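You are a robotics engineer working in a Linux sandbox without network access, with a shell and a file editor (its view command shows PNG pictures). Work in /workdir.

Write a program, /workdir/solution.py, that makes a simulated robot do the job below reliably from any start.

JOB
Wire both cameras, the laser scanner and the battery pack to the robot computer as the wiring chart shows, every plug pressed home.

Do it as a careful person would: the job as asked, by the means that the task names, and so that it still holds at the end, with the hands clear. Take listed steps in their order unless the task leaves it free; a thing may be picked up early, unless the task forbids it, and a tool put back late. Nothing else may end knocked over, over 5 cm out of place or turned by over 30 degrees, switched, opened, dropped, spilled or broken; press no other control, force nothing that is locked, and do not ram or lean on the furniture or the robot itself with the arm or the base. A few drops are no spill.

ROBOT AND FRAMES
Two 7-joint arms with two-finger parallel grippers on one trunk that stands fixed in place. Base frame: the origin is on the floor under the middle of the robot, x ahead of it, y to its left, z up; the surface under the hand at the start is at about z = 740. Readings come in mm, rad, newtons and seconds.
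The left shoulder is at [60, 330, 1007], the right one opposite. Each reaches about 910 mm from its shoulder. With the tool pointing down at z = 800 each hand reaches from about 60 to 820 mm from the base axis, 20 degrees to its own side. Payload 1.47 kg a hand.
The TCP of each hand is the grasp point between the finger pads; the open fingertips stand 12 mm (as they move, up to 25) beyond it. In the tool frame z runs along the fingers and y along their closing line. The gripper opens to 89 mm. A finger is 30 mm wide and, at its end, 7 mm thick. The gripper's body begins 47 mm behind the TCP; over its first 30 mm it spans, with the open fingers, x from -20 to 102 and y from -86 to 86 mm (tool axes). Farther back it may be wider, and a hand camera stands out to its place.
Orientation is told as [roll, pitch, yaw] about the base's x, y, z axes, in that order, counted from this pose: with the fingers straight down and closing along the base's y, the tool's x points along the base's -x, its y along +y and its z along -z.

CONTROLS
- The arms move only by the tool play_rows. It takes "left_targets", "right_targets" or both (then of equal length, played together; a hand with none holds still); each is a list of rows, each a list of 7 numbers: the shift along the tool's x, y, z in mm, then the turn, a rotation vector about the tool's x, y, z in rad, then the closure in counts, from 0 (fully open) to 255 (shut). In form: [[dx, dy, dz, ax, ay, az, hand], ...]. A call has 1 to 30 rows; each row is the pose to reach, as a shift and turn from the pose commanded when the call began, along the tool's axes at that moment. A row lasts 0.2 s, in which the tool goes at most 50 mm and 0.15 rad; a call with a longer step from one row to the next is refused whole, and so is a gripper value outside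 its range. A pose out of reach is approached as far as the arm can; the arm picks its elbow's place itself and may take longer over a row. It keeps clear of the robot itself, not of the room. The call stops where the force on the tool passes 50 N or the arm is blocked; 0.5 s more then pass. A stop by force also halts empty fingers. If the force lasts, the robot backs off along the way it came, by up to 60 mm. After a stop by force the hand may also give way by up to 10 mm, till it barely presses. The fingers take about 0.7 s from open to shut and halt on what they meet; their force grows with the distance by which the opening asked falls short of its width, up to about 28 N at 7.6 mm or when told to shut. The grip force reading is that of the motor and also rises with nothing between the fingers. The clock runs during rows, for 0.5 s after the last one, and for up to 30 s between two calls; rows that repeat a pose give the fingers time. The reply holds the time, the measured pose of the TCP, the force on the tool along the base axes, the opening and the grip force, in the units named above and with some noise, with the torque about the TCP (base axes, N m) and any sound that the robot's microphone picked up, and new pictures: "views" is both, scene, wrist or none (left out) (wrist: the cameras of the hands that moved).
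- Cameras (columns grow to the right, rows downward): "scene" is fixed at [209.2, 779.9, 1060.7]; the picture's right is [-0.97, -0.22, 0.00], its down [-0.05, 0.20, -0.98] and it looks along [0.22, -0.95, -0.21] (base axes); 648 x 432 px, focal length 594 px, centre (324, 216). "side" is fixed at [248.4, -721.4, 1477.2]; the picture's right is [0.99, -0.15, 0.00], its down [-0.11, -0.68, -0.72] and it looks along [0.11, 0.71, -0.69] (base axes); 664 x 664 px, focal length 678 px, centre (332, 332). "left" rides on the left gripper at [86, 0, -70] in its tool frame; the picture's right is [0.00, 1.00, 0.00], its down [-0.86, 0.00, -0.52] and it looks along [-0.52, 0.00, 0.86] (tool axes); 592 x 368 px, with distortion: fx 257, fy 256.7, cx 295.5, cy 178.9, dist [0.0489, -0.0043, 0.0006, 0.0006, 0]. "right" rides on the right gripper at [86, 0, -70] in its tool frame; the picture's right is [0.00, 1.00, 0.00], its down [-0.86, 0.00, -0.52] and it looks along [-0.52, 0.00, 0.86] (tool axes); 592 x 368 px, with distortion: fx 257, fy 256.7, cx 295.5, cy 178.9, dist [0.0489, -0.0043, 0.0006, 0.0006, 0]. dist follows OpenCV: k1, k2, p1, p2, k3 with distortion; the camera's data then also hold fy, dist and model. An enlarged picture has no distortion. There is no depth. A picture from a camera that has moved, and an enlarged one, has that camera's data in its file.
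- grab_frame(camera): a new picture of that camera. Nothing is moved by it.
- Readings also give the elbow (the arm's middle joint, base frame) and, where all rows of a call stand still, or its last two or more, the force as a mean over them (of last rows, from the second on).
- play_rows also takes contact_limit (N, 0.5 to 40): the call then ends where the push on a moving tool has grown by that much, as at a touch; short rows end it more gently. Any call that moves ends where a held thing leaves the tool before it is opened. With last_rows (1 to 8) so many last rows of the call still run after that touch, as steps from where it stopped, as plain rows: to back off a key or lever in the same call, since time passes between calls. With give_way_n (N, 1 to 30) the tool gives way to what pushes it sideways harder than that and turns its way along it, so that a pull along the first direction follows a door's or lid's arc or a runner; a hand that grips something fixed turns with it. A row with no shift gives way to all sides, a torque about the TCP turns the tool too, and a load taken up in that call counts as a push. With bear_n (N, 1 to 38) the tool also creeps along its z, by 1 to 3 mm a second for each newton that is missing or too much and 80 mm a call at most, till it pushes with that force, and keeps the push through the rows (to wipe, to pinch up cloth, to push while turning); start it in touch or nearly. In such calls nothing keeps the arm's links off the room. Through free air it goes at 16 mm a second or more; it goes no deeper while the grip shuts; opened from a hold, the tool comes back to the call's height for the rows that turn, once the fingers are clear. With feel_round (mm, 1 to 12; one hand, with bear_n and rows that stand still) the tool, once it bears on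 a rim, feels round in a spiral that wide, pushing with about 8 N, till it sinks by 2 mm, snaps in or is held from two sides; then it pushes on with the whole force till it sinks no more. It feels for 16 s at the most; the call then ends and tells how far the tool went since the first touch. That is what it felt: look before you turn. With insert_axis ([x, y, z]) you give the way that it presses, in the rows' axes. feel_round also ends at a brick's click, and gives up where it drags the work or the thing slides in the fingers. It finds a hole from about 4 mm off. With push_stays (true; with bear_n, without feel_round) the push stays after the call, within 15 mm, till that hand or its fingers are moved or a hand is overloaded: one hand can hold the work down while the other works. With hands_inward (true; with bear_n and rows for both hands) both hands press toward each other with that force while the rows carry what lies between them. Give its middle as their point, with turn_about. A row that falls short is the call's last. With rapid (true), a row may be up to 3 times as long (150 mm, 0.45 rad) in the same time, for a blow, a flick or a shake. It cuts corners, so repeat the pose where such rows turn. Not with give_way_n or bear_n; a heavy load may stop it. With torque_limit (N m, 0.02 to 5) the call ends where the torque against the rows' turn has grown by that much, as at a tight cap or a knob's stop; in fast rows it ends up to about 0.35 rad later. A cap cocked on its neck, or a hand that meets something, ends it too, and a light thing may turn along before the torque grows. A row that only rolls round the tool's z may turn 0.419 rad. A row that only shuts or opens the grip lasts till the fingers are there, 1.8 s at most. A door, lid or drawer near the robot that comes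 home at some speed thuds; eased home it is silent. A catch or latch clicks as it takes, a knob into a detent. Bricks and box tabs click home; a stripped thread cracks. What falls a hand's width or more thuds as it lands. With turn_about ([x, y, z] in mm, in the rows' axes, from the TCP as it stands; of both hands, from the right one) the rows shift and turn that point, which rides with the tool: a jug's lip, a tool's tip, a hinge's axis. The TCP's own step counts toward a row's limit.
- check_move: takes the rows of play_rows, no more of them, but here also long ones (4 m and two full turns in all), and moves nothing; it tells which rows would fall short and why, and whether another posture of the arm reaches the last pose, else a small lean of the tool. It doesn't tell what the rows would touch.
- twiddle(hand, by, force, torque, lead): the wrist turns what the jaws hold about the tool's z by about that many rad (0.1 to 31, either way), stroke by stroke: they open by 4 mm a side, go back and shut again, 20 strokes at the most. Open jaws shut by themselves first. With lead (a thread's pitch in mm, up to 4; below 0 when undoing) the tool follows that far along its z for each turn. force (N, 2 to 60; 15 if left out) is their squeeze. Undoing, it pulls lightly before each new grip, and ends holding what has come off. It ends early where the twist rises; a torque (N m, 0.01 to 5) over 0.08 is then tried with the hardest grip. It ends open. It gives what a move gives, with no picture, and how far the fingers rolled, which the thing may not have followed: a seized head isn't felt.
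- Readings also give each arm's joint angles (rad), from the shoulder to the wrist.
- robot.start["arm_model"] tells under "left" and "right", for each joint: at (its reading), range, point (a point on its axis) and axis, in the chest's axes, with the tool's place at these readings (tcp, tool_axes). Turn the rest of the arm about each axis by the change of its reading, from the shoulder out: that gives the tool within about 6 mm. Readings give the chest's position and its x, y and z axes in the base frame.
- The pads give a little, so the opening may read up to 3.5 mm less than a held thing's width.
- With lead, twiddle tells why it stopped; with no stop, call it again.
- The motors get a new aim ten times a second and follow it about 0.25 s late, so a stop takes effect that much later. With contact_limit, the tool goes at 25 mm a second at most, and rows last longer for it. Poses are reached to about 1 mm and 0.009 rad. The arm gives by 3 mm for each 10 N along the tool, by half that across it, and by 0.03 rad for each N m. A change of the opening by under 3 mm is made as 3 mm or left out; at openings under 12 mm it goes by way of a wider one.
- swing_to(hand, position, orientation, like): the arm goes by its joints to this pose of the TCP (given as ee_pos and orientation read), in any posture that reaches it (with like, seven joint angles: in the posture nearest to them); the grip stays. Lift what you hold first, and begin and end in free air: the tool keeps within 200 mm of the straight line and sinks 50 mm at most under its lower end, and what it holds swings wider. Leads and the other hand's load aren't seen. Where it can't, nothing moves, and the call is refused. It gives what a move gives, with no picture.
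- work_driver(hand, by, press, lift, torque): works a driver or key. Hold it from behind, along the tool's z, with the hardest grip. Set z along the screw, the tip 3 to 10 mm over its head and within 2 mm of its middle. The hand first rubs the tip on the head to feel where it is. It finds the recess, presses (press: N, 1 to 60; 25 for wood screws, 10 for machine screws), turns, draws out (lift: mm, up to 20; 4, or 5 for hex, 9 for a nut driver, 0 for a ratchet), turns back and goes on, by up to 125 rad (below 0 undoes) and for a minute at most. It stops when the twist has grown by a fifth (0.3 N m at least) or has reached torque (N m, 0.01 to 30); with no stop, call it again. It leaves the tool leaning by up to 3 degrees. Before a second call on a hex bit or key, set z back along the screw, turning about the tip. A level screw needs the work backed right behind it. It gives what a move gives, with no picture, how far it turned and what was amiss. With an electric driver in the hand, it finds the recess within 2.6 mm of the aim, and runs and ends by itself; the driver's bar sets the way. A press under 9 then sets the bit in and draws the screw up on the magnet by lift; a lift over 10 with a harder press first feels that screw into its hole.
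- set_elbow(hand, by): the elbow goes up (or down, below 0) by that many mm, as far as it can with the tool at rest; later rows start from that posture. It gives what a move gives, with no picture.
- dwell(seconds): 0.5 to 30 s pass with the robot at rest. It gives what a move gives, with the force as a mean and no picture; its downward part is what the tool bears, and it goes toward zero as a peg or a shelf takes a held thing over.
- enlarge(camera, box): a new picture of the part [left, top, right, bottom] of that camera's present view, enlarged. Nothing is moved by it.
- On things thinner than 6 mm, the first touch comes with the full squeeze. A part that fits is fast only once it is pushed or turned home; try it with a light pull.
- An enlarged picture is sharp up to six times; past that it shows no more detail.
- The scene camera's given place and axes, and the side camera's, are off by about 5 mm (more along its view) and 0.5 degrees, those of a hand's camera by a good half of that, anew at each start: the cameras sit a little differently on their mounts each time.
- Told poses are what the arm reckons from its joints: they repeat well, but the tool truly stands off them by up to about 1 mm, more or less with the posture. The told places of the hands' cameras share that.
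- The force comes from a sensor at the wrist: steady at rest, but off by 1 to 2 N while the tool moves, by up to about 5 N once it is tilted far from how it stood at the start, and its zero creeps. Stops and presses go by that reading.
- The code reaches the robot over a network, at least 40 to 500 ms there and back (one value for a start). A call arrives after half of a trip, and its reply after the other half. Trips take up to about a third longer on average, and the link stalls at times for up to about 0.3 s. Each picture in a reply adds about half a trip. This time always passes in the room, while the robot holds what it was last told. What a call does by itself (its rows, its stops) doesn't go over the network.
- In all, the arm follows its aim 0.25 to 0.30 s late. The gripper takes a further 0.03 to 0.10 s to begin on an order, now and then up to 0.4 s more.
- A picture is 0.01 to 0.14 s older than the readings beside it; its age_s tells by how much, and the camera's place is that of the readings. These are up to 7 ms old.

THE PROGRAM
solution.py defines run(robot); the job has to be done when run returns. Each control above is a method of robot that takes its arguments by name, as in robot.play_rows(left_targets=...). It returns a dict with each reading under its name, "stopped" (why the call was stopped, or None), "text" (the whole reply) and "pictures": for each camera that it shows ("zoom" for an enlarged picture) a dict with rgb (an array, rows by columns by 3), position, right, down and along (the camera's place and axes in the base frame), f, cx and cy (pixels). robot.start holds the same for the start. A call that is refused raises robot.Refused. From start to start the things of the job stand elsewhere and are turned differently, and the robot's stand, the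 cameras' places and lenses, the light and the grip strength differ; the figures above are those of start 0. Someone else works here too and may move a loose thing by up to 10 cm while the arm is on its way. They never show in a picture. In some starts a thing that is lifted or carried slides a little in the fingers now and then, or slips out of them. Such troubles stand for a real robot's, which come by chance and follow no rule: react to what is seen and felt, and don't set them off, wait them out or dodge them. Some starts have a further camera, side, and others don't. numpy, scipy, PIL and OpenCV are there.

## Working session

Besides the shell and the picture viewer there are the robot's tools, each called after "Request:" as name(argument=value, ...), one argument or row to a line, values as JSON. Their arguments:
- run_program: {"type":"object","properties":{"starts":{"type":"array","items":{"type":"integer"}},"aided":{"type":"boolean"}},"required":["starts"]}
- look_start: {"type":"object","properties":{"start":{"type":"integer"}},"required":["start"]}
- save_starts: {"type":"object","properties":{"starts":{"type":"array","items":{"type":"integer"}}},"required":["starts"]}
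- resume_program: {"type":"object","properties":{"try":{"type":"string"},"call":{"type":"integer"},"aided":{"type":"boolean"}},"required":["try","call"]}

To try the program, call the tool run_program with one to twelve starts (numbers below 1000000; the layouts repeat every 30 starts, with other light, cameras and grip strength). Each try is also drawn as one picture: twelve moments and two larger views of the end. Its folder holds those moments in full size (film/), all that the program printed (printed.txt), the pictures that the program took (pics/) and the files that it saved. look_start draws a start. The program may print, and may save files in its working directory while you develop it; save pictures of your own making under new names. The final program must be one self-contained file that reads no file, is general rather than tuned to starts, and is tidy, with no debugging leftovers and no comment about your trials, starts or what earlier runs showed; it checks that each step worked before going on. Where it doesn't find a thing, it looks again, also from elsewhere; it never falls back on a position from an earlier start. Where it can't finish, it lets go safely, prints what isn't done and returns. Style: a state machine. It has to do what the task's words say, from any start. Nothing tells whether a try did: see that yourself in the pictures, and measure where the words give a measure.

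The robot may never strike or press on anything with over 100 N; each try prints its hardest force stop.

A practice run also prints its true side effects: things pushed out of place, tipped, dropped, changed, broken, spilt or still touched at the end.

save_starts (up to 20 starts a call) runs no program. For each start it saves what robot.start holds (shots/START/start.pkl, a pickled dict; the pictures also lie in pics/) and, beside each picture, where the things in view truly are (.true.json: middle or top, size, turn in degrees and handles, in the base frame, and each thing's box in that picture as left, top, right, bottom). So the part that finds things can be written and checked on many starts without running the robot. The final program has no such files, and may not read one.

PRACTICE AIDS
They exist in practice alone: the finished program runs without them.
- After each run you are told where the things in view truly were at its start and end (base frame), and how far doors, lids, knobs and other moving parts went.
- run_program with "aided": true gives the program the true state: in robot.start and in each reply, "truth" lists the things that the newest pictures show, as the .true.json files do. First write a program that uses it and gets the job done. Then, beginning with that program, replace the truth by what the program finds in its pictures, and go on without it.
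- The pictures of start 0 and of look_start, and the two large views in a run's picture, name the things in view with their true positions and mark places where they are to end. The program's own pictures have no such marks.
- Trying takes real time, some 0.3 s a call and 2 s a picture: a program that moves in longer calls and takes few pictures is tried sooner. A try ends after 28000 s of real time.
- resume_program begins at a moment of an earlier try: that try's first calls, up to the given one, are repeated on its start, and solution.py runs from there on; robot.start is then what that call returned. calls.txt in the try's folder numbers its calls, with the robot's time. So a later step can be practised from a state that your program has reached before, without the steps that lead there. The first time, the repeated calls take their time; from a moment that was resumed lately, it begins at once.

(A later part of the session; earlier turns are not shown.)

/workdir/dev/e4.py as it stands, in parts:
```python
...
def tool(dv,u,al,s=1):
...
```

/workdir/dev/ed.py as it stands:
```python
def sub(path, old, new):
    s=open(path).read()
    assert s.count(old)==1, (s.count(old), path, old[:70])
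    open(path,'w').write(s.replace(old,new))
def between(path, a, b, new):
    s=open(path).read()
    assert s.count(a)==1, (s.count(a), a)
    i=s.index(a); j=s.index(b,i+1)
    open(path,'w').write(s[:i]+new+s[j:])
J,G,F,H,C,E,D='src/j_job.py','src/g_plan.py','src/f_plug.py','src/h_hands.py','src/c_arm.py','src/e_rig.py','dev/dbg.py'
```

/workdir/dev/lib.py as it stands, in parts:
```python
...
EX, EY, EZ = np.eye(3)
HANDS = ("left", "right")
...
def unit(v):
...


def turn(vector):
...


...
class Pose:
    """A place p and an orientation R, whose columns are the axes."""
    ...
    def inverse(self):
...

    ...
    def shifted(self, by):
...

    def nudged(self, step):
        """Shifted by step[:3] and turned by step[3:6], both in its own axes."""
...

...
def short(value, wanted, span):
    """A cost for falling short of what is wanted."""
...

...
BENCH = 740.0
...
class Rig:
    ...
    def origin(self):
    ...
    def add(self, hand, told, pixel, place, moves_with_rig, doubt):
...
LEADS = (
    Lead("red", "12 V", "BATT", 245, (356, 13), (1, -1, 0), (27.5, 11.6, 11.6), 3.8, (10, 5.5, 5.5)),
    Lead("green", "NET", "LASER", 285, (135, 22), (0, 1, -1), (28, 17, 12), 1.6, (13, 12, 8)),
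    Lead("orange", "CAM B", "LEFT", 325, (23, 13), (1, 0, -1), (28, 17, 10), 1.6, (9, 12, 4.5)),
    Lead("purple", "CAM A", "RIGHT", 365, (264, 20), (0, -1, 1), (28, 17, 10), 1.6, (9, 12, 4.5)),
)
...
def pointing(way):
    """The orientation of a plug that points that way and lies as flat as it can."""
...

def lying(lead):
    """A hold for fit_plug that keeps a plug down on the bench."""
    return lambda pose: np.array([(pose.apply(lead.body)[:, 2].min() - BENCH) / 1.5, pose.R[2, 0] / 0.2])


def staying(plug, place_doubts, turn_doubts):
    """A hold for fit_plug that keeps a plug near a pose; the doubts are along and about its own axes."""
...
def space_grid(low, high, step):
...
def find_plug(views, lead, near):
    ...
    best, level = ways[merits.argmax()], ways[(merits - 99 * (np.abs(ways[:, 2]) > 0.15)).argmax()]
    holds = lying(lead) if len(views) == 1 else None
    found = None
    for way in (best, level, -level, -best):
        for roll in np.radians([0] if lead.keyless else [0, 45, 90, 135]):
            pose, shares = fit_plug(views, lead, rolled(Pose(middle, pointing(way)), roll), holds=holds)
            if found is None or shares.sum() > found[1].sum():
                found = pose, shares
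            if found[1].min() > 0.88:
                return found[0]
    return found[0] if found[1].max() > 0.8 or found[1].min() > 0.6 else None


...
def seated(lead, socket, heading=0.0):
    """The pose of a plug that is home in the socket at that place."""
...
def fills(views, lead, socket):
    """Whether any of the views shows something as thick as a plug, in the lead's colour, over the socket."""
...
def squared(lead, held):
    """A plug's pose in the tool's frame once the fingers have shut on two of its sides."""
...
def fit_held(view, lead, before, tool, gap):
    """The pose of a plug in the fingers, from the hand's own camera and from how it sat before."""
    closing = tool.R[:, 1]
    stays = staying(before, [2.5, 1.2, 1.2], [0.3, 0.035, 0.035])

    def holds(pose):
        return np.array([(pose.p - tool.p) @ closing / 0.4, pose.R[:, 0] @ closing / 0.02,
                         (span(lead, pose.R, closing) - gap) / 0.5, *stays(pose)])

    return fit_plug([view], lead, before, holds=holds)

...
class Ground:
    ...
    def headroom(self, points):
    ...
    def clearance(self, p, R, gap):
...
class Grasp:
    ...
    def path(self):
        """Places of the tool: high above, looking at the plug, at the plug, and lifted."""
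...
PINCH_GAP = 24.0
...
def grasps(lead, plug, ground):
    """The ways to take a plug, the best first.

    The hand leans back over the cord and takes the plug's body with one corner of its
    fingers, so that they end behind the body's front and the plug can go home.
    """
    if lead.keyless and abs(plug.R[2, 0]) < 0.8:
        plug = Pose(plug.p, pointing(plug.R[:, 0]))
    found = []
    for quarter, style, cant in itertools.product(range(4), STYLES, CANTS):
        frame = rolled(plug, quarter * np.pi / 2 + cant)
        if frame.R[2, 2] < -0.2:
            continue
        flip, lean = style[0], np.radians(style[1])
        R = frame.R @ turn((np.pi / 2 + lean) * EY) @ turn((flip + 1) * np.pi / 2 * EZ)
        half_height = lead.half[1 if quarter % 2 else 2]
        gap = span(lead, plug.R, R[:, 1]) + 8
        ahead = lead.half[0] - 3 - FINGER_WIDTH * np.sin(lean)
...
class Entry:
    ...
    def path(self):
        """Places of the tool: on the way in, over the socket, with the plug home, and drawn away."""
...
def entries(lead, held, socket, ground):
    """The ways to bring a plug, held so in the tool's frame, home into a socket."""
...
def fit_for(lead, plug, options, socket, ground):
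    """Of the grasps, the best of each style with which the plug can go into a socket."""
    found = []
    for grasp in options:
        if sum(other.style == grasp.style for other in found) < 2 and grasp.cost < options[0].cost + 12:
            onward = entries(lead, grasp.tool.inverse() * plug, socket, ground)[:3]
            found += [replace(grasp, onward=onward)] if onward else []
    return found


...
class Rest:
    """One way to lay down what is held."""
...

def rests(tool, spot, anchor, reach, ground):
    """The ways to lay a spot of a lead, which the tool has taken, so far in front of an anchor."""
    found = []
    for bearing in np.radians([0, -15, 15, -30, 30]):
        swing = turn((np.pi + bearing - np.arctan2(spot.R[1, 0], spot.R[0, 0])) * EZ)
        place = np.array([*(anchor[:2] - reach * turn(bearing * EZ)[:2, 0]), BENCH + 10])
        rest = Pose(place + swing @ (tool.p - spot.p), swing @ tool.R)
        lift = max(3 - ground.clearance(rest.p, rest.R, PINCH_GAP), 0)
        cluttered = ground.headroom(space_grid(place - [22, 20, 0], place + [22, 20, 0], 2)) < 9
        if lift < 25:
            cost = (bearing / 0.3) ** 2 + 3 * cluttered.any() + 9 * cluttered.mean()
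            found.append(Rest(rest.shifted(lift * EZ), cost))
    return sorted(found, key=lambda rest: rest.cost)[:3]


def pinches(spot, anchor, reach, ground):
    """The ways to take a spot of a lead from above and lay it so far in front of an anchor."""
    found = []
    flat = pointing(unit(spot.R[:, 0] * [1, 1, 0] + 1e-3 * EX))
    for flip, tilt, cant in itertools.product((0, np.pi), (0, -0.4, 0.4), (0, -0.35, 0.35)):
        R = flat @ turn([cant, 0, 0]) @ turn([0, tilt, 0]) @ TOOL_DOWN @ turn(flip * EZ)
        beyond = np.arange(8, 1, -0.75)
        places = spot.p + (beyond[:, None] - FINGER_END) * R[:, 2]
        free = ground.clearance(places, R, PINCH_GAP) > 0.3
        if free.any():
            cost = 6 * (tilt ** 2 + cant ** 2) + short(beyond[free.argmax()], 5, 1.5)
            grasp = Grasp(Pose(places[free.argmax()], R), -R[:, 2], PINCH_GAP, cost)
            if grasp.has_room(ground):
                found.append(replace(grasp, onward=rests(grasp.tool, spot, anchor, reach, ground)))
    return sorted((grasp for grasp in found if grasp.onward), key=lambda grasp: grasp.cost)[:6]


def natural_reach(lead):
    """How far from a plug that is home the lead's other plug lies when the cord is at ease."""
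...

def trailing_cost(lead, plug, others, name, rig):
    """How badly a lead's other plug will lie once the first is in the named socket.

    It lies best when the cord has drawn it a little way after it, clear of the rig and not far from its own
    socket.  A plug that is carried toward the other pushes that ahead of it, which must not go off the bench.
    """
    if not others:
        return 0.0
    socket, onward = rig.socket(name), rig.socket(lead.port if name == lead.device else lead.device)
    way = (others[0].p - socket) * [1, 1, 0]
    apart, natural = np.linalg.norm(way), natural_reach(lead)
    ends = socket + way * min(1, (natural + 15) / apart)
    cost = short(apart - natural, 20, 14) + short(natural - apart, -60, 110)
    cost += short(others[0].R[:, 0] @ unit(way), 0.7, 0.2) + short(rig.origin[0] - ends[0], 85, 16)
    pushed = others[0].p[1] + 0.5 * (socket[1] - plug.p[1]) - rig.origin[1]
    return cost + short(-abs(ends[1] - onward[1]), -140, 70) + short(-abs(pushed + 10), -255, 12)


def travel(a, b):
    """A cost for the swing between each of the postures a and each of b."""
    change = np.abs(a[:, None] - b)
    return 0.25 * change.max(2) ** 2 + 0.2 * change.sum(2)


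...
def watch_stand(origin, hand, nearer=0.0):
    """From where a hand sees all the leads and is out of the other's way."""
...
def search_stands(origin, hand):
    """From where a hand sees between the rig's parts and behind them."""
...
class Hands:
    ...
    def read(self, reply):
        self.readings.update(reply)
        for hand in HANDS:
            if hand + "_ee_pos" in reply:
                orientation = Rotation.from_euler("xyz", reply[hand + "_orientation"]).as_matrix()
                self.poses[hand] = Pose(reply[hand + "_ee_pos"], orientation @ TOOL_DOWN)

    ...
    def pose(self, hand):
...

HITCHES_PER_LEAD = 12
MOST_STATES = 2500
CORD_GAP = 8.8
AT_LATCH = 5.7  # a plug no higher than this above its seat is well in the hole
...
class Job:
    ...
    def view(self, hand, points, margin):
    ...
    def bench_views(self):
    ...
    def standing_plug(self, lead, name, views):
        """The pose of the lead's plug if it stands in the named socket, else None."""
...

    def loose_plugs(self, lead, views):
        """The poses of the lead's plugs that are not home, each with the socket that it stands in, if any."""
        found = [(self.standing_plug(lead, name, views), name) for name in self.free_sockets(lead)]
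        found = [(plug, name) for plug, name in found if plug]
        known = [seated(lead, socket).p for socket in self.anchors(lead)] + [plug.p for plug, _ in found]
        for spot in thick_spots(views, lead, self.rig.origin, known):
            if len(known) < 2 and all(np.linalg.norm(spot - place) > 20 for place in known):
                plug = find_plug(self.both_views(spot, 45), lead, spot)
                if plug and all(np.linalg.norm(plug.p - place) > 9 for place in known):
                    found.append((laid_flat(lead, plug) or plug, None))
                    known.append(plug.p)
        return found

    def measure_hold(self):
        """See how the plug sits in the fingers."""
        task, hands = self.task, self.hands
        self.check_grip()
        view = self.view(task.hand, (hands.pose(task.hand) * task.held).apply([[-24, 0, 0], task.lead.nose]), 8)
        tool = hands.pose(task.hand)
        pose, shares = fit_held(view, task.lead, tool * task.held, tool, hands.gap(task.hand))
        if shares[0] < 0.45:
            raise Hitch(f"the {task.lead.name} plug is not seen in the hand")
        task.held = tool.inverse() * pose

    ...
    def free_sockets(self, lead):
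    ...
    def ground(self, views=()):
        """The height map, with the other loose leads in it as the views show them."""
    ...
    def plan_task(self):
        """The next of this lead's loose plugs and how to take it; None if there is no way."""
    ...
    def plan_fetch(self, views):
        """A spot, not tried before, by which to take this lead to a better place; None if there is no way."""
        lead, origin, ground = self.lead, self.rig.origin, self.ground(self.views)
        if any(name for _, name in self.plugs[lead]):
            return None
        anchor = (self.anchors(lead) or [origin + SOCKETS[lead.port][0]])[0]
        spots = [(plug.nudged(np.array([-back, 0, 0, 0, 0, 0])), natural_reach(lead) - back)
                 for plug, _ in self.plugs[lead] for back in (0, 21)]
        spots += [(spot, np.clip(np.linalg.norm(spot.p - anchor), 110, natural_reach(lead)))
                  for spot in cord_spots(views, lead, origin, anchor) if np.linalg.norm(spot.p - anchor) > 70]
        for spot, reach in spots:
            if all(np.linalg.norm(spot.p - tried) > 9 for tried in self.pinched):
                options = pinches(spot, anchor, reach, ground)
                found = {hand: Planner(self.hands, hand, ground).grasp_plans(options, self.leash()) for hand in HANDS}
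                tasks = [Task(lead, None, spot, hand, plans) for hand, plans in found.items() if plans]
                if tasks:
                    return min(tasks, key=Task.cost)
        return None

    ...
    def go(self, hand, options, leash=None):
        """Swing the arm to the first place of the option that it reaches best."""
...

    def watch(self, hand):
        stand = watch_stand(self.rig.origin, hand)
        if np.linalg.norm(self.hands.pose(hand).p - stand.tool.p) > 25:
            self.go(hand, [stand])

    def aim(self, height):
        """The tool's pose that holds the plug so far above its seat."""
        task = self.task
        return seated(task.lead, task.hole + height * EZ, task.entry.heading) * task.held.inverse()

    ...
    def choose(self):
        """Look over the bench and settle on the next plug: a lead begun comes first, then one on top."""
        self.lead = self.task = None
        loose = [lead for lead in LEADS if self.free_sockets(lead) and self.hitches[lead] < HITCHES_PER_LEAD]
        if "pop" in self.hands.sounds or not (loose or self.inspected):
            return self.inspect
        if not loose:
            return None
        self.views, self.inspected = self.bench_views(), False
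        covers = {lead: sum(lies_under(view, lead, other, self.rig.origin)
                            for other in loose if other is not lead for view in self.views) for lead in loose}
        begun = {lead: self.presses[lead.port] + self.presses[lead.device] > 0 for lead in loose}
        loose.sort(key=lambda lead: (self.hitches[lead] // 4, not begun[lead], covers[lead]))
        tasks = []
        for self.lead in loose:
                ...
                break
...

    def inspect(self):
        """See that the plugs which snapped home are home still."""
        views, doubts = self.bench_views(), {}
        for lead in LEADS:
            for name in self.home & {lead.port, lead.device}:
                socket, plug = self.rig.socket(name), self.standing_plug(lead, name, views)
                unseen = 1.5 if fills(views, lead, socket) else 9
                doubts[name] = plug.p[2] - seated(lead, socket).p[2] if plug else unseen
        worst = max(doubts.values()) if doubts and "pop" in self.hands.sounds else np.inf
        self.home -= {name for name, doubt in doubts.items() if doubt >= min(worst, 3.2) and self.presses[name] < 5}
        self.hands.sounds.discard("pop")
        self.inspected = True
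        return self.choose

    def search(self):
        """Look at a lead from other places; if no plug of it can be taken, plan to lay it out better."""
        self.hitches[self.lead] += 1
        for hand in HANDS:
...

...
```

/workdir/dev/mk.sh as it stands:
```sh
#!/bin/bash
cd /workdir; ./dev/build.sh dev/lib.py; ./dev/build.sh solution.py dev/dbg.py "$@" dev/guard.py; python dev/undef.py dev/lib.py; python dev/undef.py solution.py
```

```bash
cd /workdir && python - <<'EOF'
import sys; sys.path.insert(0,'dev')
from ed import *
sub(F,'''    """The pose of a plug in the fingers, from the hand's own camera and from how it sat before."""
    closing = tool.R[:, 1]
    stays = staying(before, [2.5, 1.2, 1.2], [0.3, 0.035, 0.035])
''','''    """The pose of a plug in the fingers, from the hand's own camera and from how it sat before.

    The picture tells little of how far away the plug is, so in that direction it is taken to have stayed.
    """
    closing = tool.R[:, 1]
    across = 1.2 if abs(unit(before.p - view.camera.p) @ before.R[:, 0]) > 0.6 else 0.45
    stays = staying(before, [1.2 if lead.keyless else 2.5, across, across], [0.3, 0.035, 0.035])
''')
sub(J,"if shares[0] < 0.45:","if shares[0] < 0.3:")
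sub(G,"entries(lead, grasp.tool.inverse() * plug, socket, ground)[:3]","entries(lead, squared(lead, grasp.tool.inverse() * plug), socket, ground)[:3]")
between(G,"def rests(","def pinches(",'''def rests(tool, spot, anchor, reach, ground):
    """The ways to lay a spot of a lead, which the tool has taken, so far in front of an anchor.

    A plug that stands on its narrow side is tipped, so that it falls flat.
    """
    found = []
    tips = (0.9, -0.9) if abs(spot.R[2, 1]) > 0.6 else (0,)
    for bearing, tip in itertools.product(np.radians([0, -15, 15, -30, 30]), tips):
        swing = turn((np.pi + bearing - np.arctan2(spot.R[1, 0], spot.R[0, 0])) * EZ) @ turn(tip * spot.R[:, 0])
        place = np.array([*(anchor[:2] - reach * turn(bearing * EZ)[:2, 0]), BENCH + 10])
        rest = Pose(place + swing @ (tool.p - spot.p), swing @ tool.R)
        lift = max(3 - ground.clearance(rest.p, rest.R, PINCH_GAP), 0)
        cluttered = ground.headroom(space_grid(place - [22, 20, 0], place + [22, 20, 0], 2)) < 9
        if lift < 25:
            cost = (bearing / 0.3) ** 2 + (lift / 12) ** 2 + 3 * cluttered.any() + 9 * cluttered.mean()
            found.append(Rest(rest.shifted(lift * EZ), cost))
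    return sorted(found, key=lambda rest: rest.cost)[:4]


''')
sub(G,"""    if lead.keyless and abs(plug.R[2, 0]) < 0.8:
        plug = Pose(plug.p, pointing(plug.R[:, 0]))
    found = []
""","""    found = []
""")
sub(F,"""            if found[1].min() > 0.88:
                return found[0]
    return found[0] if found[1].max() > 0.8 or found[1].min() > 0.6 else None
""","""            if found[1].min() > 0.88:
                return found[0]
    return found[0] if found[1].max() > 0.8 or found[1].min() > 0.6 else None
""")
sub(G,"""    found = []
    for quarter, style, cant""","""    plug, found = unrolled(lead, plug), []
    for quarter, style, cant""")
sub(F,"def lying(lead):",'''def unrolled(lead, plug):
    """The pose of a plug, with a round one taken to lie flat unless it stands."""
    return Pose(plug.p, pointing(plug.R[:, 0])) if lead.keyless and abs(plug.R[2, 0]) < 0.8 else plug


def lying(lead):''')
sub(J,"spots = [(plug.nudged(np.array([-back, 0, 0, 0, 0, 0])), natural_reach(lead) - back)","spots = [(unrolled(lead, plug).shifted(-back * plug.R[:, 0]), natural_reach(lead) - back)")
between(G,"def trailing_cost(","def travel(",'''def trailing_cost(lead, plug, others, name, rig):
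    """How badly a lead's other plug will lie once the first is in the named socket.

    It lies best when the cord has drawn it a little way after it, clear of the rig and not far from its own
    socket.  If it has to be carried round the first plug, the cord is twisted.  A plug that is carried toward
    the other pushes that ahead of it, which must not go off the bench.
    """
    if not others:
        return 0.0
    socket, onward = rig.socket(name), rig.socket(lead.port if name == lead.device else lead.device)
    way = (others[0].p - socket) * [1, 1, 0]
    apart, natural = np.linalg.norm(way), natural_reach(lead)
    ends = socket + way * min(1, (natural + 15) / apart)
    cost = short(apart - natural, 20, 14) + short(natural - apart, -60, 110)
    cost += short(others[0].R[:, 0] @ unit(way), 0.7, 0.2) + short(rig.origin[0] - ends[0], 85, 16)
    cost += short(-abs(ends[1] - onward[1]), -140, 70)
    cost += 4 * (not lead.keyless and unit(way)[1] * np.sign(onward[1] - socket[1]) < -0.5)
    pushed = others[0].p[1] + 0.5 * (socket[1] - plug.p[1]) - rig.origin[1]
    return cost + short(-abs(pushed + 10), -255, 12)


''')
between(J,"    def inspect(self):","    def search(self):",'''    def inspect(self):
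        """See that the plugs which snapped home are home still; where in doubt, also from elsewhere."""
        heights, filled = self.plug_heights(self.home)
        doubtful = {name for name in self.home if heights.get(name, np.inf) > 2.2}
        if doubtful:
            self.look_aside()
            more_heights, more_filled = self.plug_heights(doubtful)
            heights, filled = heights | more_heights, filled | more_filled
            self.watch(*HANDS)
        doubts = {name: heights.get(name, 2 if name in filled else 9) for name in self.home}
        limit = min(max(doubts.values(), default=0), 2.8) if "pop" in self.hands.sounds else 2.8
        self.home -= {name for name, doubt in doubts.items() if doubt >= limit}
        self.hands.sounds.discard("pop")
        self.inspected = True
        return self.choose

''')
sub(J,"    def loose_plugs(self, lead, views):",'''    def plug_heights(self, names):
        """How far above their seats plugs are seen to stand in the named sockets, and which sockets look filled."""
        views, heights, filled = self.bench_views(), {}, set()
        for lead in LEADS:
            for name in names & {lead.port, lead.device}:
                socket, plug = self.rig.socket(name), self.standing_plug(lead, name, views)
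                if plug:
                    heights[name] = plug.p[2] - seated(lead, socket).p[2]
                if fills(views, lead, socket):
                    filled.add(name)
        return heights, filled

    def loose_plugs(self, lead, views):''')
between(J,"    def watch(self, hand):","    def aim(self, height):",'''    def watch(self, *hands):
        for hand in hands:
            stand = watch_stand(self.rig.origin, hand)
            if np.linalg.norm(self.hands.pose(hand).p - stand.tool.p) > 25:
                self.go(hand, [stand])

    def look_aside(self):
        for hand in HANDS:
            self.go(hand, search_stands(self.rig.origin, hand))

''')
sub(J,"""        for hand in HANDS:
            self.go(hand, search_stands(self.rig.origin, hand))
        views = self.bench_views()
""","""        self.look_aside()
        views = self.bench_views()
""")
sub(J,"""        for hand in HANDS:
            self.watch(hand)
        self.task = self.plan_task()
""","""        self.watch(*HANDS)
        self.task = self.plan_task()
""")
sub(J,"if self.free_sockets(lead) and self.hitches[lead] < HITCHES_PER_LEAD]","if self.free_sockets(lead) and self.hitches[lead] < HITCHES_PER_LEAD\n                 and self.presses[lead.port] + self.presses[lead.device] < PRESSES_PER_LEAD]")
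sub(J,"HITCHES_PER_LEAD = 12\n","HITCHES_PER_LEAD = 12\nPRESSES_PER_LEAD = 9\n")
EOF
./dev/mk.sh; python --version
```

```text
unused []
unused methods []
long []
Python 3.13.15
```

```bash
cd /workdir && ls && wc -l src/*.py && cat dev/mk.sh dev/build.sh dev/show.sh
```

```text
dev
pics
runs
shots
solution.py
src
start0
   19 src/a_head.py
  114 src/b_geom.py
  132 src/c_arm.py
   42 src/d_hand.py
  158 src/e_rig.py
  346 src/f_plug.py
  371 src/g_plan.py
  123 src/h_hands.py
  531 src/j_job.py
 1836 total
#!/bin/bash
cd /workdir; ./dev/build.sh dev/lib.py; ./dev/build.sh solution.py dev/dbg.py "$@" dev/guard.py; python dev/undef.py dev/lib.py; python dev/undef.py solution.py
#!/bin/bash
# usage: build.sh out extra...
cd /workdir; out=$1; shift; cat src/[a-y]_*.py "$@" > $out
#!/bin/bash
# show.sh run starts...
r=$1; shift
for s in "$@"; do echo "=== $s"; grep -v '^    #' /workdir/runs/${r}_start$s/log.txt | grep -v '^ held\|^ close\|^ sockets\|^/workdir\|^ entry' | sed 's/ cpu.*//; s/ p\[[^]]*\] lean.*//; s/  */ /g; s/\[ /[/g; s/ \]/]/g' | sed '/^ plug/s/ true-est\[[^]]*\]//; /^ standing/s/ true-est\[[^]]*\]//; s/ back_out / MISS /; s/ release SNAP/ SNAP/' | cut -c1-160; done
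```

```bash
cd /workdir && cat src/j_job.py
```

```text
# ---------------------------------------------------------------- the job

HITCHES_PER_LEAD = 12
PRESSES_PER_LEAD = 9
MOST_STATES = 2500
CORD_GAP = 8.8
AT_LATCH = 5.7  # a plug no higher than this above its seat is well in the hole

# Where the tip is set down to find the hole: toward the hand and across, from where the hole is seen.
PECKS = ((0, 0), (1.2, 0), (-1.2, 0), (0, 1.1), (0, -1.1),
         (0, 0), (2.4, 0), (-2.4, 0), (-1.2, -1.1), (1.2, 1.1),
         (-1.2, 1.1), (1.2, -1.1), (-3.6, 0), (3.6, 0), (0, -2.2), (0, 2.2))


@dataclass
class Task:
    """One plug on its way into one socket; without a socket, a lead on its way to a better place."""
    lead: Lead
    socket: str
    plug: Pose
    hand: str
    plans: list
    standing: bool = False  # whether the plug's tip is in the socket already
    grasp: Grasp = None
    held: Pose = None       # the plug in the tool's frame
    entry: Entry = None
    hole: np.ndarray = None
    pecks: int = 0

    def cost(self):
        return self.plans[0].cost


class Job:
    """The state machine: each state is a method that returns the next one, or None at the end."""

    def __init__(self, robot):
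        self.hands = Hands(robot)
        self.rig = self.lead = self.task = None
        self.views, self.plugs = [], {}  # the latest look over the bench, and the leads' loose plugs in it
        self.home, self.inspected, self.pinched = set(), False, []
        self.hitches, self.tries, self.presses = Counter(), Counter(), Counter()

    def run(self):
        state = self.locate
        for _ in range(MOST_STATES):
            try:
                state = state()
            except Hitch as hitch:
                print(f"{state.__name__}: {hitch}")
                self.hitches[self.lead] += 1
                stuck = self.hitches[self.lead] > HITCHES_PER_LEAD + 3
                state = None if stuck or not self.rig else self.recover
            if state is None:
                break
        if self.task:
            self.let_go()
        missing = [name for name in SOCKETS if name not in self.home]
        print("Not done: no plug is home in " + ", ".join(missing) if missing else "All eight plugs are home.")

    # ---- looking

    def view(self, hand, points, margin):
        view = View(self.hands.enlarge(hand, points, margin), self.rig.mount_error(hand))
        tool = self.hands.pose(hand)
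        view.covers = [hull(view, tool.apply(box))[1] for box in finger_boxes(self.hands.gap(hand))]
        return view

    def both_views(self, points, margin):
        return [self.view(hand, points, margin) for hand in HANDS]

    def bench_views(self):
        return self.both_views(self.rig.origin + [[x, y, BENCH] for x in (-300, 60) for y in (-300, 290)], 0)

    def sight_sockets(self, hand, names, margin, reach):
        """Look at sockets, to know better where they are; returns the places of those seen."""
        picture = self.hands.enlarge(hand, [self.rig.socket(name) for name in names], margin)
        return self.rig.learn_sockets(picture, hand, [name for name in names if name not in self.home], reach)

    def standing_plug(self, lead, name, views):
        """The pose of the lead's plug if it stands in the named socket, else None."""
        socket = self.rig.socket(name)
        if not fills(views, lead, socket):
            return None
        return find_standing(self.both_views(socket + 20 * EZ, 36), lead, socket)

    def plug_heights(self, names):
        """How far above their seats plugs are seen to stand in the named sockets, and which sockets look filled."""
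        views, heights, filled = self.bench_views(), {}, set()
        for lead in LEADS:
            for name in names & {lead.port, lead.device}:
                socket, plug = self.rig.socket(name), self.standing_plug(lead, name, views)
                if plug:
                    heights[name] = plug.p[2] - seated(lead, socket).p[2]
                if fills(views, lead, socket):
                    filled.add(name)
        return heights, filled

    def loose_plugs(self, lead, views):
        """The poses of the lead's plugs that are not home, each with the socket that it stands in, if any."""
        found = [(self.standing_plug(lead, name, views), name) for name in self.free_sockets(lead)]
        found = [(plug, name) for plug, name in found if plug]
        known = [seated(lead, socket).p for socket in self.anchors(lead)] + [plug.p for plug, _ in found]
        for spot in thick_spots(views, lead, self.rig.origin, known):
            if len(known) < 2 and all(np.linalg.norm(spot - place) > 20 for place in known):
                plug = find_plug(self.both_views(spot, 45), lead, spot)
                if plug and all(np.linalg.norm(plug.p - place) > 9 for place in known):
                    found.append((laid_flat(lead, plug) or plug, None))
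                    known.append(plug.p)
        return found

    def measure_hold(self):
        """See how the plug sits in the fingers."""
        task, hands = self.task, self.hands
        self.check_grip()
        view = self.view(task.hand, (hands.pose(task.hand) * task.held).apply([[-24, 0, 0], task.lead.nose]), 8)
        tool = hands.pose(task.hand)
        pose, shares = fit_held(view, task.lead, tool * task.held, tool, hands.gap(task.hand))
        if shares[0] < 0.3:
            raise Hitch(f"the {task.lead.name} plug is not seen in the hand")
        task.held = tool.inverse() * pose

    def check_grip(self):
        if self.hands.gap(self.task.hand) < 8:
            raise Hitch(f"the {self.lead.name} plug is not in the hand")

    def check_hold(self):
        self.measure_hold()
        if pad_touch(self.lead, self.task.held)[0] < 14:
            raise Hitch(f"the fingers have too little of the {self.lead.name} plug")

    # ---- planning

    def free_sockets(self, lead):
        return [name for name in (lead.port, lead.device) if name not in self.home]

    def anchors(self, lead):
        return [self.rig.socket(name) for name in (lead.port, lead.device) if name in self.home]

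    def leash(self):
        """A place, and how far from it the tool may go with this lead's plug."""
        anchors = self.anchors(self.lead)
        return (anchors[0] + 38 * EZ, 0.8 * self.lead.length + 30) if anchors else (self.rig.origin, np.inf)

    def ground(self, views=()):
        """The height map, with the other loose leads in it as the views show them."""
        ground = Ground(self.rig.origin if self.rig else WORK_MIDDLE, self.home)
        for view in views:
            ground.add_cords(view, [lead for lead in LEADS if lead is not self.lead and self.free_sockets(lead)])
        return ground

    def plan_task(self):
        """The next of this lead's loose plugs and how to take it; None if there is no way."""
        lead, plugs, ground = self.lead, self.plugs[self.lead], self.ground(self.views)
        pairs = [(0, plug, name, True) for plug, name in plugs if name]
        if not pairs:
            pairs = [(trailing_cost(lead, plug, [other for other, _ in plugs if other is not plug], name, self.rig),
                      plug, name, False) for plug, _ in plugs for name in self.free_sockets(lead)]
        best, task = np.inf, None
        for cost, plug, name, standing in sorted(pairs, key=lambda pair: pair[0]):
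            options = grasps(lead, plug, ground) if cost + 4 < best else []
            options = fit_for(lead, plug, options, self.rig.socket(name), ground)
            for hand in HANDS:
                planner = Planner(self.hands, hand, ground)
                varied = [replace(g, cost=g.cost + 3 * self.tries[name, hand, g.style[0]]) for g in options]
                plans = planner.plans(varied) if standing else planner.grasp_plans(varied, self.leash())
                if plans and cost + plans[0].cost < best:
                    best, task = cost + plans[0].cost, Task(lead, name, plug, hand, plans, standing)
        return task

    def plan_fetch(self, views):
        """A spot, not tried before, by which to take this lead to a better place; None if there is no way."""
        lead, origin, ground = self.lead, self.rig.origin, self.ground(self.views)
        if any(name for _, name in self.plugs[lead]):
            return None
        anchor = (self.anchors(lead) or [origin + SOCKETS[lead.port][0]])[0]
        spots = [(unrolled(lead, plug).shifted(-back * plug.R[:, 0]), natural_reach(lead) - back)
                 for plug, _ in self.plugs[lead] for back in (0, 21)]
        spots += [(spot, np.clip(np.linalg.norm(spot.p - anchor), 110, natural_reach(lead)))
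                  for spot in cord_spots(views, lead, origin, anchor) if np.linalg.norm(spot.p - anchor) > 70]
        for spot, reach in spots:
            if all(np.linalg.norm(spot.p - tried) > 9 for tried in self.pinched):
                options = pinches(spot, anchor, reach, ground)
                found = {hand: Planner(self.hands, hand, ground).grasp_plans(options, self.leash()) for hand in HANDS}
                tasks = [Task(lead, None, spot, hand, plans) for hand, plans in found.items() if plans]
                if tasks:
                    return min(tasks, key=Task.cost)
        return None

    def too_awkward(self):
        """Whether the lead had better be laid out anew before a plug of it is taken."""
        return not self.task or self.task.cost() > 26 + 4 * self.hitches[self.lead]

    # ---- moving

    def follow(self, hand, plans):
        """Swing the arm by the first of the plans that the robot accepts; returns that plan's option."""
        if not plans:
            raise Hitch(f"the {hand} arm finds no way")
        plan = next((plan for plan in plans[:4] if self.hands.swing(hand, plan.postures[0])), None)
        for joints in plan.postures[1:] if plan else plans[0].postures:
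            if not self.hands.swing(hand, joints):
                self.hands.trace(hand, joints)
        return (plan or plans[0]).option

    def go(self, hand, options, leash=None):
        """Swing the arm to the first place of the option that it reaches best."""
        return self.follow(hand, Planner(self.hands, hand, self.ground()).plans(options, leash, 2 * WORST_TOLL))

    def watch(self, *hands):
        for hand in hands:
            stand = watch_stand(self.rig.origin, hand)
            if np.linalg.norm(self.hands.pose(hand).p - stand.tool.p) > 25:
                self.go(hand, [stand])

    def look_aside(self):
        for hand in HANDS:
            self.go(hand, search_stands(self.rig.origin, hand))

    def aim(self, height):
        """The tool's pose that holds the plug so far above its seat."""
        task = self.task
        return seated(task.lead, task.hole + height * EZ, task.entry.heading) * task.held.inverse()

    def next_peck(self):
        """The offset from the hole at which to try next."""
        task, away = self.task, self.task.entry.away()
        task.pecks += 1
        if task.pecks > len(PECKS):
            raise Hitch(f"the {task.lead.name} plug does not go into {task.socket}")
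        return np.array(PECKS[task.pecks - 1]) @ [away, np.cross(EZ, away)]

    def height(self):
        """How far the plug in the hand stands above its seat."""
        task = self.task
        return (self.hands.pose(task.hand) * task.held).p[2] - seated(task.lead, task.hole).p[2]

    def in_hole(self):
        task = self.task
        off = (self.hands.pose(task.hand) * task.held).apply(task.lead.nose) - task.hole
        return np.hypot(*off[:2]) < 6 and self.height() < AT_LATCH

    def pushes(self):
        """Push down step by step till there is a snap; yields the force against the push after each step.

        The hand gives way to the side, and aims a little toward its shoulder, away from which the arm yields.
        """
        hands, hand = self.hands, self.task.hand
        at_rest, start = hands.force(hand), hands.aims[hand]
        inward = 0.75 * unit((hands.arms[hand].points[0] - start.p) * [1, 1, 0])
        hands.slide(hand, start.shifted(-2.5 * EZ), start.shifted(inward - 6 * EZ), stride=2)
        for _ in range(20):
            if "snap" in hands.sounds or hands.readings["stopped"]:
                return
            push = hands.force(hand) - at_rest
            yield push[2]
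            step = np.clip(inward + 0.4 * push * [1, 1, 0], -2, 2) - 2.5 * EZ
            hands.slide(hand, hands.aims[hand].shifted(step), stride=2)

    def lift_from_socket(self):
        task, hands = self.task, self.hands
        pose = hands.pose(task.hand)
        if task.entry and np.linalg.norm(pose.p - task.entry.tool.p) < 40:
            hands.move(task.hand, *(Pose(place, pose.R) for place in task.entry.path()[1::-1]), stride=10)

    def let_go(self):
        self.hands.open_to(self.task.hand, max(self.hands.gap(self.task.hand) + 4, PINCH_GAP))

    # ---- states

    def locate(self):
        """Find the rig; if the first pictures do not show it, look from other places."""
        origin = find_rig(self.hands.lenses.values())
        for shift in ([0, 0, 0], [-60, 70, 0], [60, -70, 0]):
            if origin is None:
                for hand in HANDS:
                    self.go(hand, [watch_stand(WORK_MIDDLE + shift, hand, 100)])
                pictures = [self.hands.enlarge(hand, WORK_MIDDLE + BENCH * EZ, 220) for hand in HANDS]
                origin = find_rig([View(picture) for picture in pictures])
        if origin is None:
            raise Hitch("the rig is not in sight")
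        self.rig = Rig(origin)
        return self.calibrate

    def calibrate(self):
        """Look at the sockets and at the fingertips, which tells how the cameras really sit."""
        hands, rig = self.hands, self.rig
        for hand in HANDS:
            hands.open_to(hand, SHOW_GAP)
            self.watch(hand)
        for hand in HANDS:
            self.sight_sockets(hand, SOCKETS, 30, 15)
        for hand in HANDS:
            self.go(hand, [Stand(looking(rig.origin + [x, SIDE[hand] * y, 960], rig.origin + [-70, 0, BENCH], -EX))
                           for x in (-110, -70) for y in (-30, 20, 70)])
            for _ in range(4):
                picture = hands.enlarge(hand, hands.pose(hand).apply(SHOWN_CORNERS), 12)
                if rig.learn_fingers(picture, hand, hands.pose(hand), SHOWN_CORNERS):
                    break
                hands.move(hand, hands.pose(hand).shifted([-12, 9 * SIDE[hand], 0]))
            self.sight_sockets(hand, [lead.port for lead in LEADS], 20, 9)
            self.watch(hand)
        return self.choose

    def choose(self):
        """Look over the bench and settle on the next plug: a lead begun comes first, then one on top."""
        self.lead = self.task = None
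        loose = [lead for lead in LEADS if self.free_sockets(lead) and self.hitches[lead] < HITCHES_PER_LEAD
                 and self.presses[lead.port] + self.presses[lead.device] < PRESSES_PER_LEAD]
        if "pop" in self.hands.sounds or not (loose or self.inspected):
            return self.inspect
        if not loose:
            return None
        self.views, self.inspected = self.bench_views(), False
        covers = {lead: sum(lies_under(view, lead, other, self.rig.origin)
                            for other in loose if other is not lead for view in self.views) for lead in loose}
        begun = {lead: self.presses[lead.port] + self.presses[lead.device] > 0 for lead in loose}
        loose.sort(key=lambda lead: (self.hitches[lead] // 4, not begun[lead], covers[lead]))
        tasks = []
        for self.lead in loose:
            self.plugs[self.lead] = self.loose_plugs(self.lead, self.views)
            task = self.plan_task()
            tasks += [task] if task else []
            if begun[self.lead] or task and task.cost() < 12:
                break
        self.task = min(tasks, key=lambda task: task.cost() + 4 * covers[task.lead], default=None)
        self.lead = self.task.lead if self.task else loose[0]
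        return self.search if self.too_awkward() else self.approach

    def inspect(self):
        """See that the plugs which snapped home are home still; where in doubt, also from elsewhere."""
        heights, filled = self.plug_heights(self.home)
        doubtful = {name for name in self.home if heights.get(name, np.inf) > 2.2}
        if doubtful:
            self.look_aside()
            more_heights, more_filled = self.plug_heights(doubtful)
            heights, filled = heights | more_heights, filled | more_filled
            self.watch(*HANDS)
        doubts = {name: heights.get(name, 2 if name in filled else 9) for name in self.home}
        limit = min(max(doubts.values(), default=0), 2.8) if "pop" in self.hands.sounds else 2.8
        self.home -= {name for name, doubt in doubts.items() if doubt >= limit}
        self.hands.sounds.discard("pop")
        self.inspected = True
        return self.choose

    def search(self):
        """Look at a lead from other places; if no plug of it can be taken, plan to lay it out better."""
        self.hitches[self.lead] += 1
        self.look_aside()
        views = self.bench_views()
        self.plugs[self.lead] = max(self.loose_plugs(self.lead, views), self.plugs[self.lead], key=len)
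        self.watch(*HANDS)
        self.task = self.plan_task()
        if self.too_awkward():
            self.task = self.plan_fetch(views + self.views) or self.task
        if not self.task:
            raise Hitch(f"the {self.lead.name} lead cannot be taken anywhere")
        return self.approach if self.task.socket else self.fetch

    def fetch(self):
        """Pinch a lead that lies badly and lift it."""
        task, hands = self.task, self.hands
        self.pinched.append(task.plug.p)
        hands.open_to(task.hand, PINCH_GAP)
        task.grasp = grasp = self.follow(task.hand, task.plans)
        hands.move(task.hand, grasp.tool.shifted(32 * grasp.back), grasp.tool.shifted(12 * grasp.back))
        hands.slide(task.hand, grasp.tool, stride=3, contact_limit=5)
        hands.shut(task.hand)
        if hands.gap(task.hand) < 1.5:
            raise Hitch(f"the fingers did not shut on the {task.lead.name} lead")
        hands.slide(task.hand, Pose(grasp.path()[3], grasp.tool.R), stride=12, contact_limit=7)
        return self.lay_down

    def approach(self):
        """Bring the hand close over the plug and look at it once more."""
        task, hands = self.task, self.hands
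        lead, hand = task.lead, task.hand
        hands.open_to(hand, task.plans[0].option.gap)
        planned = self.follow(hand, task.plans)
        self.tries[task.socket, hand, planned.style[0]] += 1
        hands.move(hand, Pose(planned.path()[1], planned.tool.R))
        close = self.view(hand, task.plug.p, 36)
        plug, shares = fit_near(close, lead, task.plug)
        if shares[0] < 0.6:
            raise Hitch(f"the {lead.name} plug is no longer where it was")

        def change(grasp):
            return angle_between(grasp.tool.R, planned.tool.R)

        options = [grasp for grasp in grasps(lead, plug, self.ground([close]))
                   if change(grasp) < 0.5 and grasp.cost < planned.cost + 7]
        if not options:
            raise Hitch(f"there is no room to take the {lead.name} plug from here")
        task.plug, task.grasp = plug, min(options, key=lambda grasp: grasp.cost + (change(grasp) / 0.1) ** 2)
        return self.take

    def take(self):
        """Lower the fingers round the plug, shut them and lift it, unless it stands in its socket."""
        task, hands = self.task, self.hands
        lead, hand, grasp = task.lead, task.hand, task.grasp
        hands.sounds.discard("snap")
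        hands.move(hand, grasp.tool.shifted(28 * grasp.back), grasp.tool.shifted(14 * grasp.back))
        if hands.slide(hand, grasp.tool, stride=3, contact_limit=6) > 3.5:
            raise Hitch(f"the fingers met something over the {lead.name} plug")
        task.held, task.hole = squared(lead, hands.pose(hand).inverse() * task.plug), self.rig.socket(task.socket)
        hands.shut(hand)
        self.check_grip()
        if task.standing:
            task.entry = Entry(np.arctan2(task.plug.R[0, 1], -task.plug.R[1, 1]), hands.pose(hand), 0)
            return self.press
        hands.move(hand, grasp.tool.shifted(10 * EZ), Pose(grasp.path()[3], grasp.tool.R), stride=16)
        self.check_hold()
        return self.carry

    def carry(self):
        """Turn the plug nose down, bring it over its socket and look at that."""
        task = self.task
        self.lift_from_socket()
        task.entry = self.go(task.hand, entries(task.lead, task.held, task.hole, self.ground()), self.leash())
        self.hands.move(task.hand, self.aim(45))
        seen = self.sight_sockets(task.hand, [task.socket], 18, 4)
        task.hole = np.array([*seen.get(task.socket, task.hole)[:2], self.rig.socket(task.socket)[2]])
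        return self.align

    def align(self):
        """Bring the plug near its socket and see how it sits in the hand now."""
        task, hands = self.task, self.hands
        hands.move(task.hand, self.aim(task.lead.depth + 16))
        self.check_hold()
        if angle_between(self.aim(0).R, hands.pose(task.hand).R) > 0.45:
            self.next_peck()
            return self.carry
        hands.move(task.hand, self.aim(task.lead.depth + 10), stride=5)
        return self.probe

    def probe(self):
        """Set the plug's tip just over the next place where the hole may be."""
        task = self.task
        self.hands.move(task.hand, self.aim(task.lead.depth + 2.5).shifted(self.next_peck()), stride=4)
        return self.press

    def press(self):
        """Push the plug down till it snaps home, stands on the rim or slips in the fingers."""
        task, hands = self.task, self.hands
        heights = []
        for force in self.pushes():
            self.check_grip()
            heights.append(self.height())
            if heights[-1] > AT_LATCH and force > 10 + 2 * (heights[0] - heights[-1]):
                return self.back_out
            if force > 22 or heights[-1] < 2:
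                break
        if "snap" in hands.sounds:
            self.home.add(task.socket)
            return self.release
        hands.slide(task.hand, hands.pose(task.hand))
        self.measure_hold()
        return self.push_home if self.in_hole() else self.back_out

    def push_home(self):
        """Push a stiff plug home with the fingertips on the back of its body, either side of the cord."""
        task, hands = self.task, self.hands
        tool = hands.pose(task.hand)
        plug = tool * task.held
        corner = min(tool.apply([[x * FINGER_WIDTH / 2, 0, FINGER_END] for x in (-1, 1)]), key=lambda p: p[2])
        hands.open_to(task.hand, hands.gap(task.hand) + 5)
        hands.move(task.hand, tool.shifted(plug.p + (task.lead.half[0] + 3) * EZ - corner), stride=7)
        hands.open_to(task.hand, CORD_GAP)
        task.held = hands.pose(task.hand).inverse() * plug.shifted(3 * EZ)
        firm = any(force > 34 or self.height() < -3 for force in self.pushes())
        if "snap" in hands.sounds or firm and abs(self.height()) < 2.5:
            self.home.add(task.socket)
        return self.release

    def back_out(self):
        """Lift a plug that stands on the rim; now and then it is lined up anew."""
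        task, hands = self.task, self.hands
        rise = max(task.lead.depth + 2.5 - self.height(), 2.5)
        hands.move(task.hand, hands.pose(task.hand).shifted(rise * EZ), stride=5)
        return self.align if task.pecks % 5 == 0 or rise > 5.5 else self.probe

    def release(self):
        """Let go of the plug in its socket and draw the hand away."""
        task, hands = self.task, self.hands
        gap = span(task.lead, task.held.R, EY) + 5
        task.held, task.entry.tool = None, hands.pose(task.hand)
        self.presses[task.socket] += 1
        hands.slide(task.hand, task.entry.tool)
        hands.open_to(task.hand, gap)
        aside, above = (Pose(place, task.entry.tool.R) for place in task.entry.path()[3:])
        hands.move(task.hand, aside, above, stride=14)
        if task.socket not in self.home:
            raise Hitch(f"the {task.lead.name} plug did not snap home in {task.socket}")
        self.watch(task.hand)
        return self.choose

    def lay_down(self):
        """Put what is in the hand on the bench: a plug where it was taken, a lead where it is to lie."""
        task, hands = self.task, self.hands
        task.held = None
        self.lift_from_socket()
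        options = task.grasp.onward if not task.socket else [Rest(task.grasp.tool.shifted(2 * EZ))]
        if not task.socket or np.linalg.norm(hands.pose(task.hand).p - task.grasp.tool.p) > 20:
            rest = self.go(task.hand, options, self.leash())
            hands.move(task.hand, rest.tool.shifted(25 * EZ))
            hands.slide(task.hand, rest.tool, stride=5, contact_limit=5)
        return self.withdraw

    def recover(self):
        """After a hitch: leave a plug that is in its socket there, and lay down one that is not."""
        task = self.task
        if not (task and task.held and self.hands.gap(task.hand) > 8):
            return self.withdraw
        return self.release if task.entry and self.in_hole() else self.lay_down

    def withdraw(self):
        """Let go, lift the hands clear and go back to look over the bench."""
        if self.task:
            self.let_go()
        for hand in HANDS:
            pose = self.hands.pose(hand)
            if pose.p[2] < TRAVEL_LEVEL + 60:
                back = pose.shifted(10 * EZ - (110 if pose.R[0, 2] > 0.6 else 30) * pose.R[:, 2])
                self.hands.slide(hand, back, back.shifted(max(TRAVEL_LEVEL + 30 - back.p[2], 20) * EZ))
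            self.watch(hand)
        return self.choose


def run(robot):
    Job(robot).run()
```

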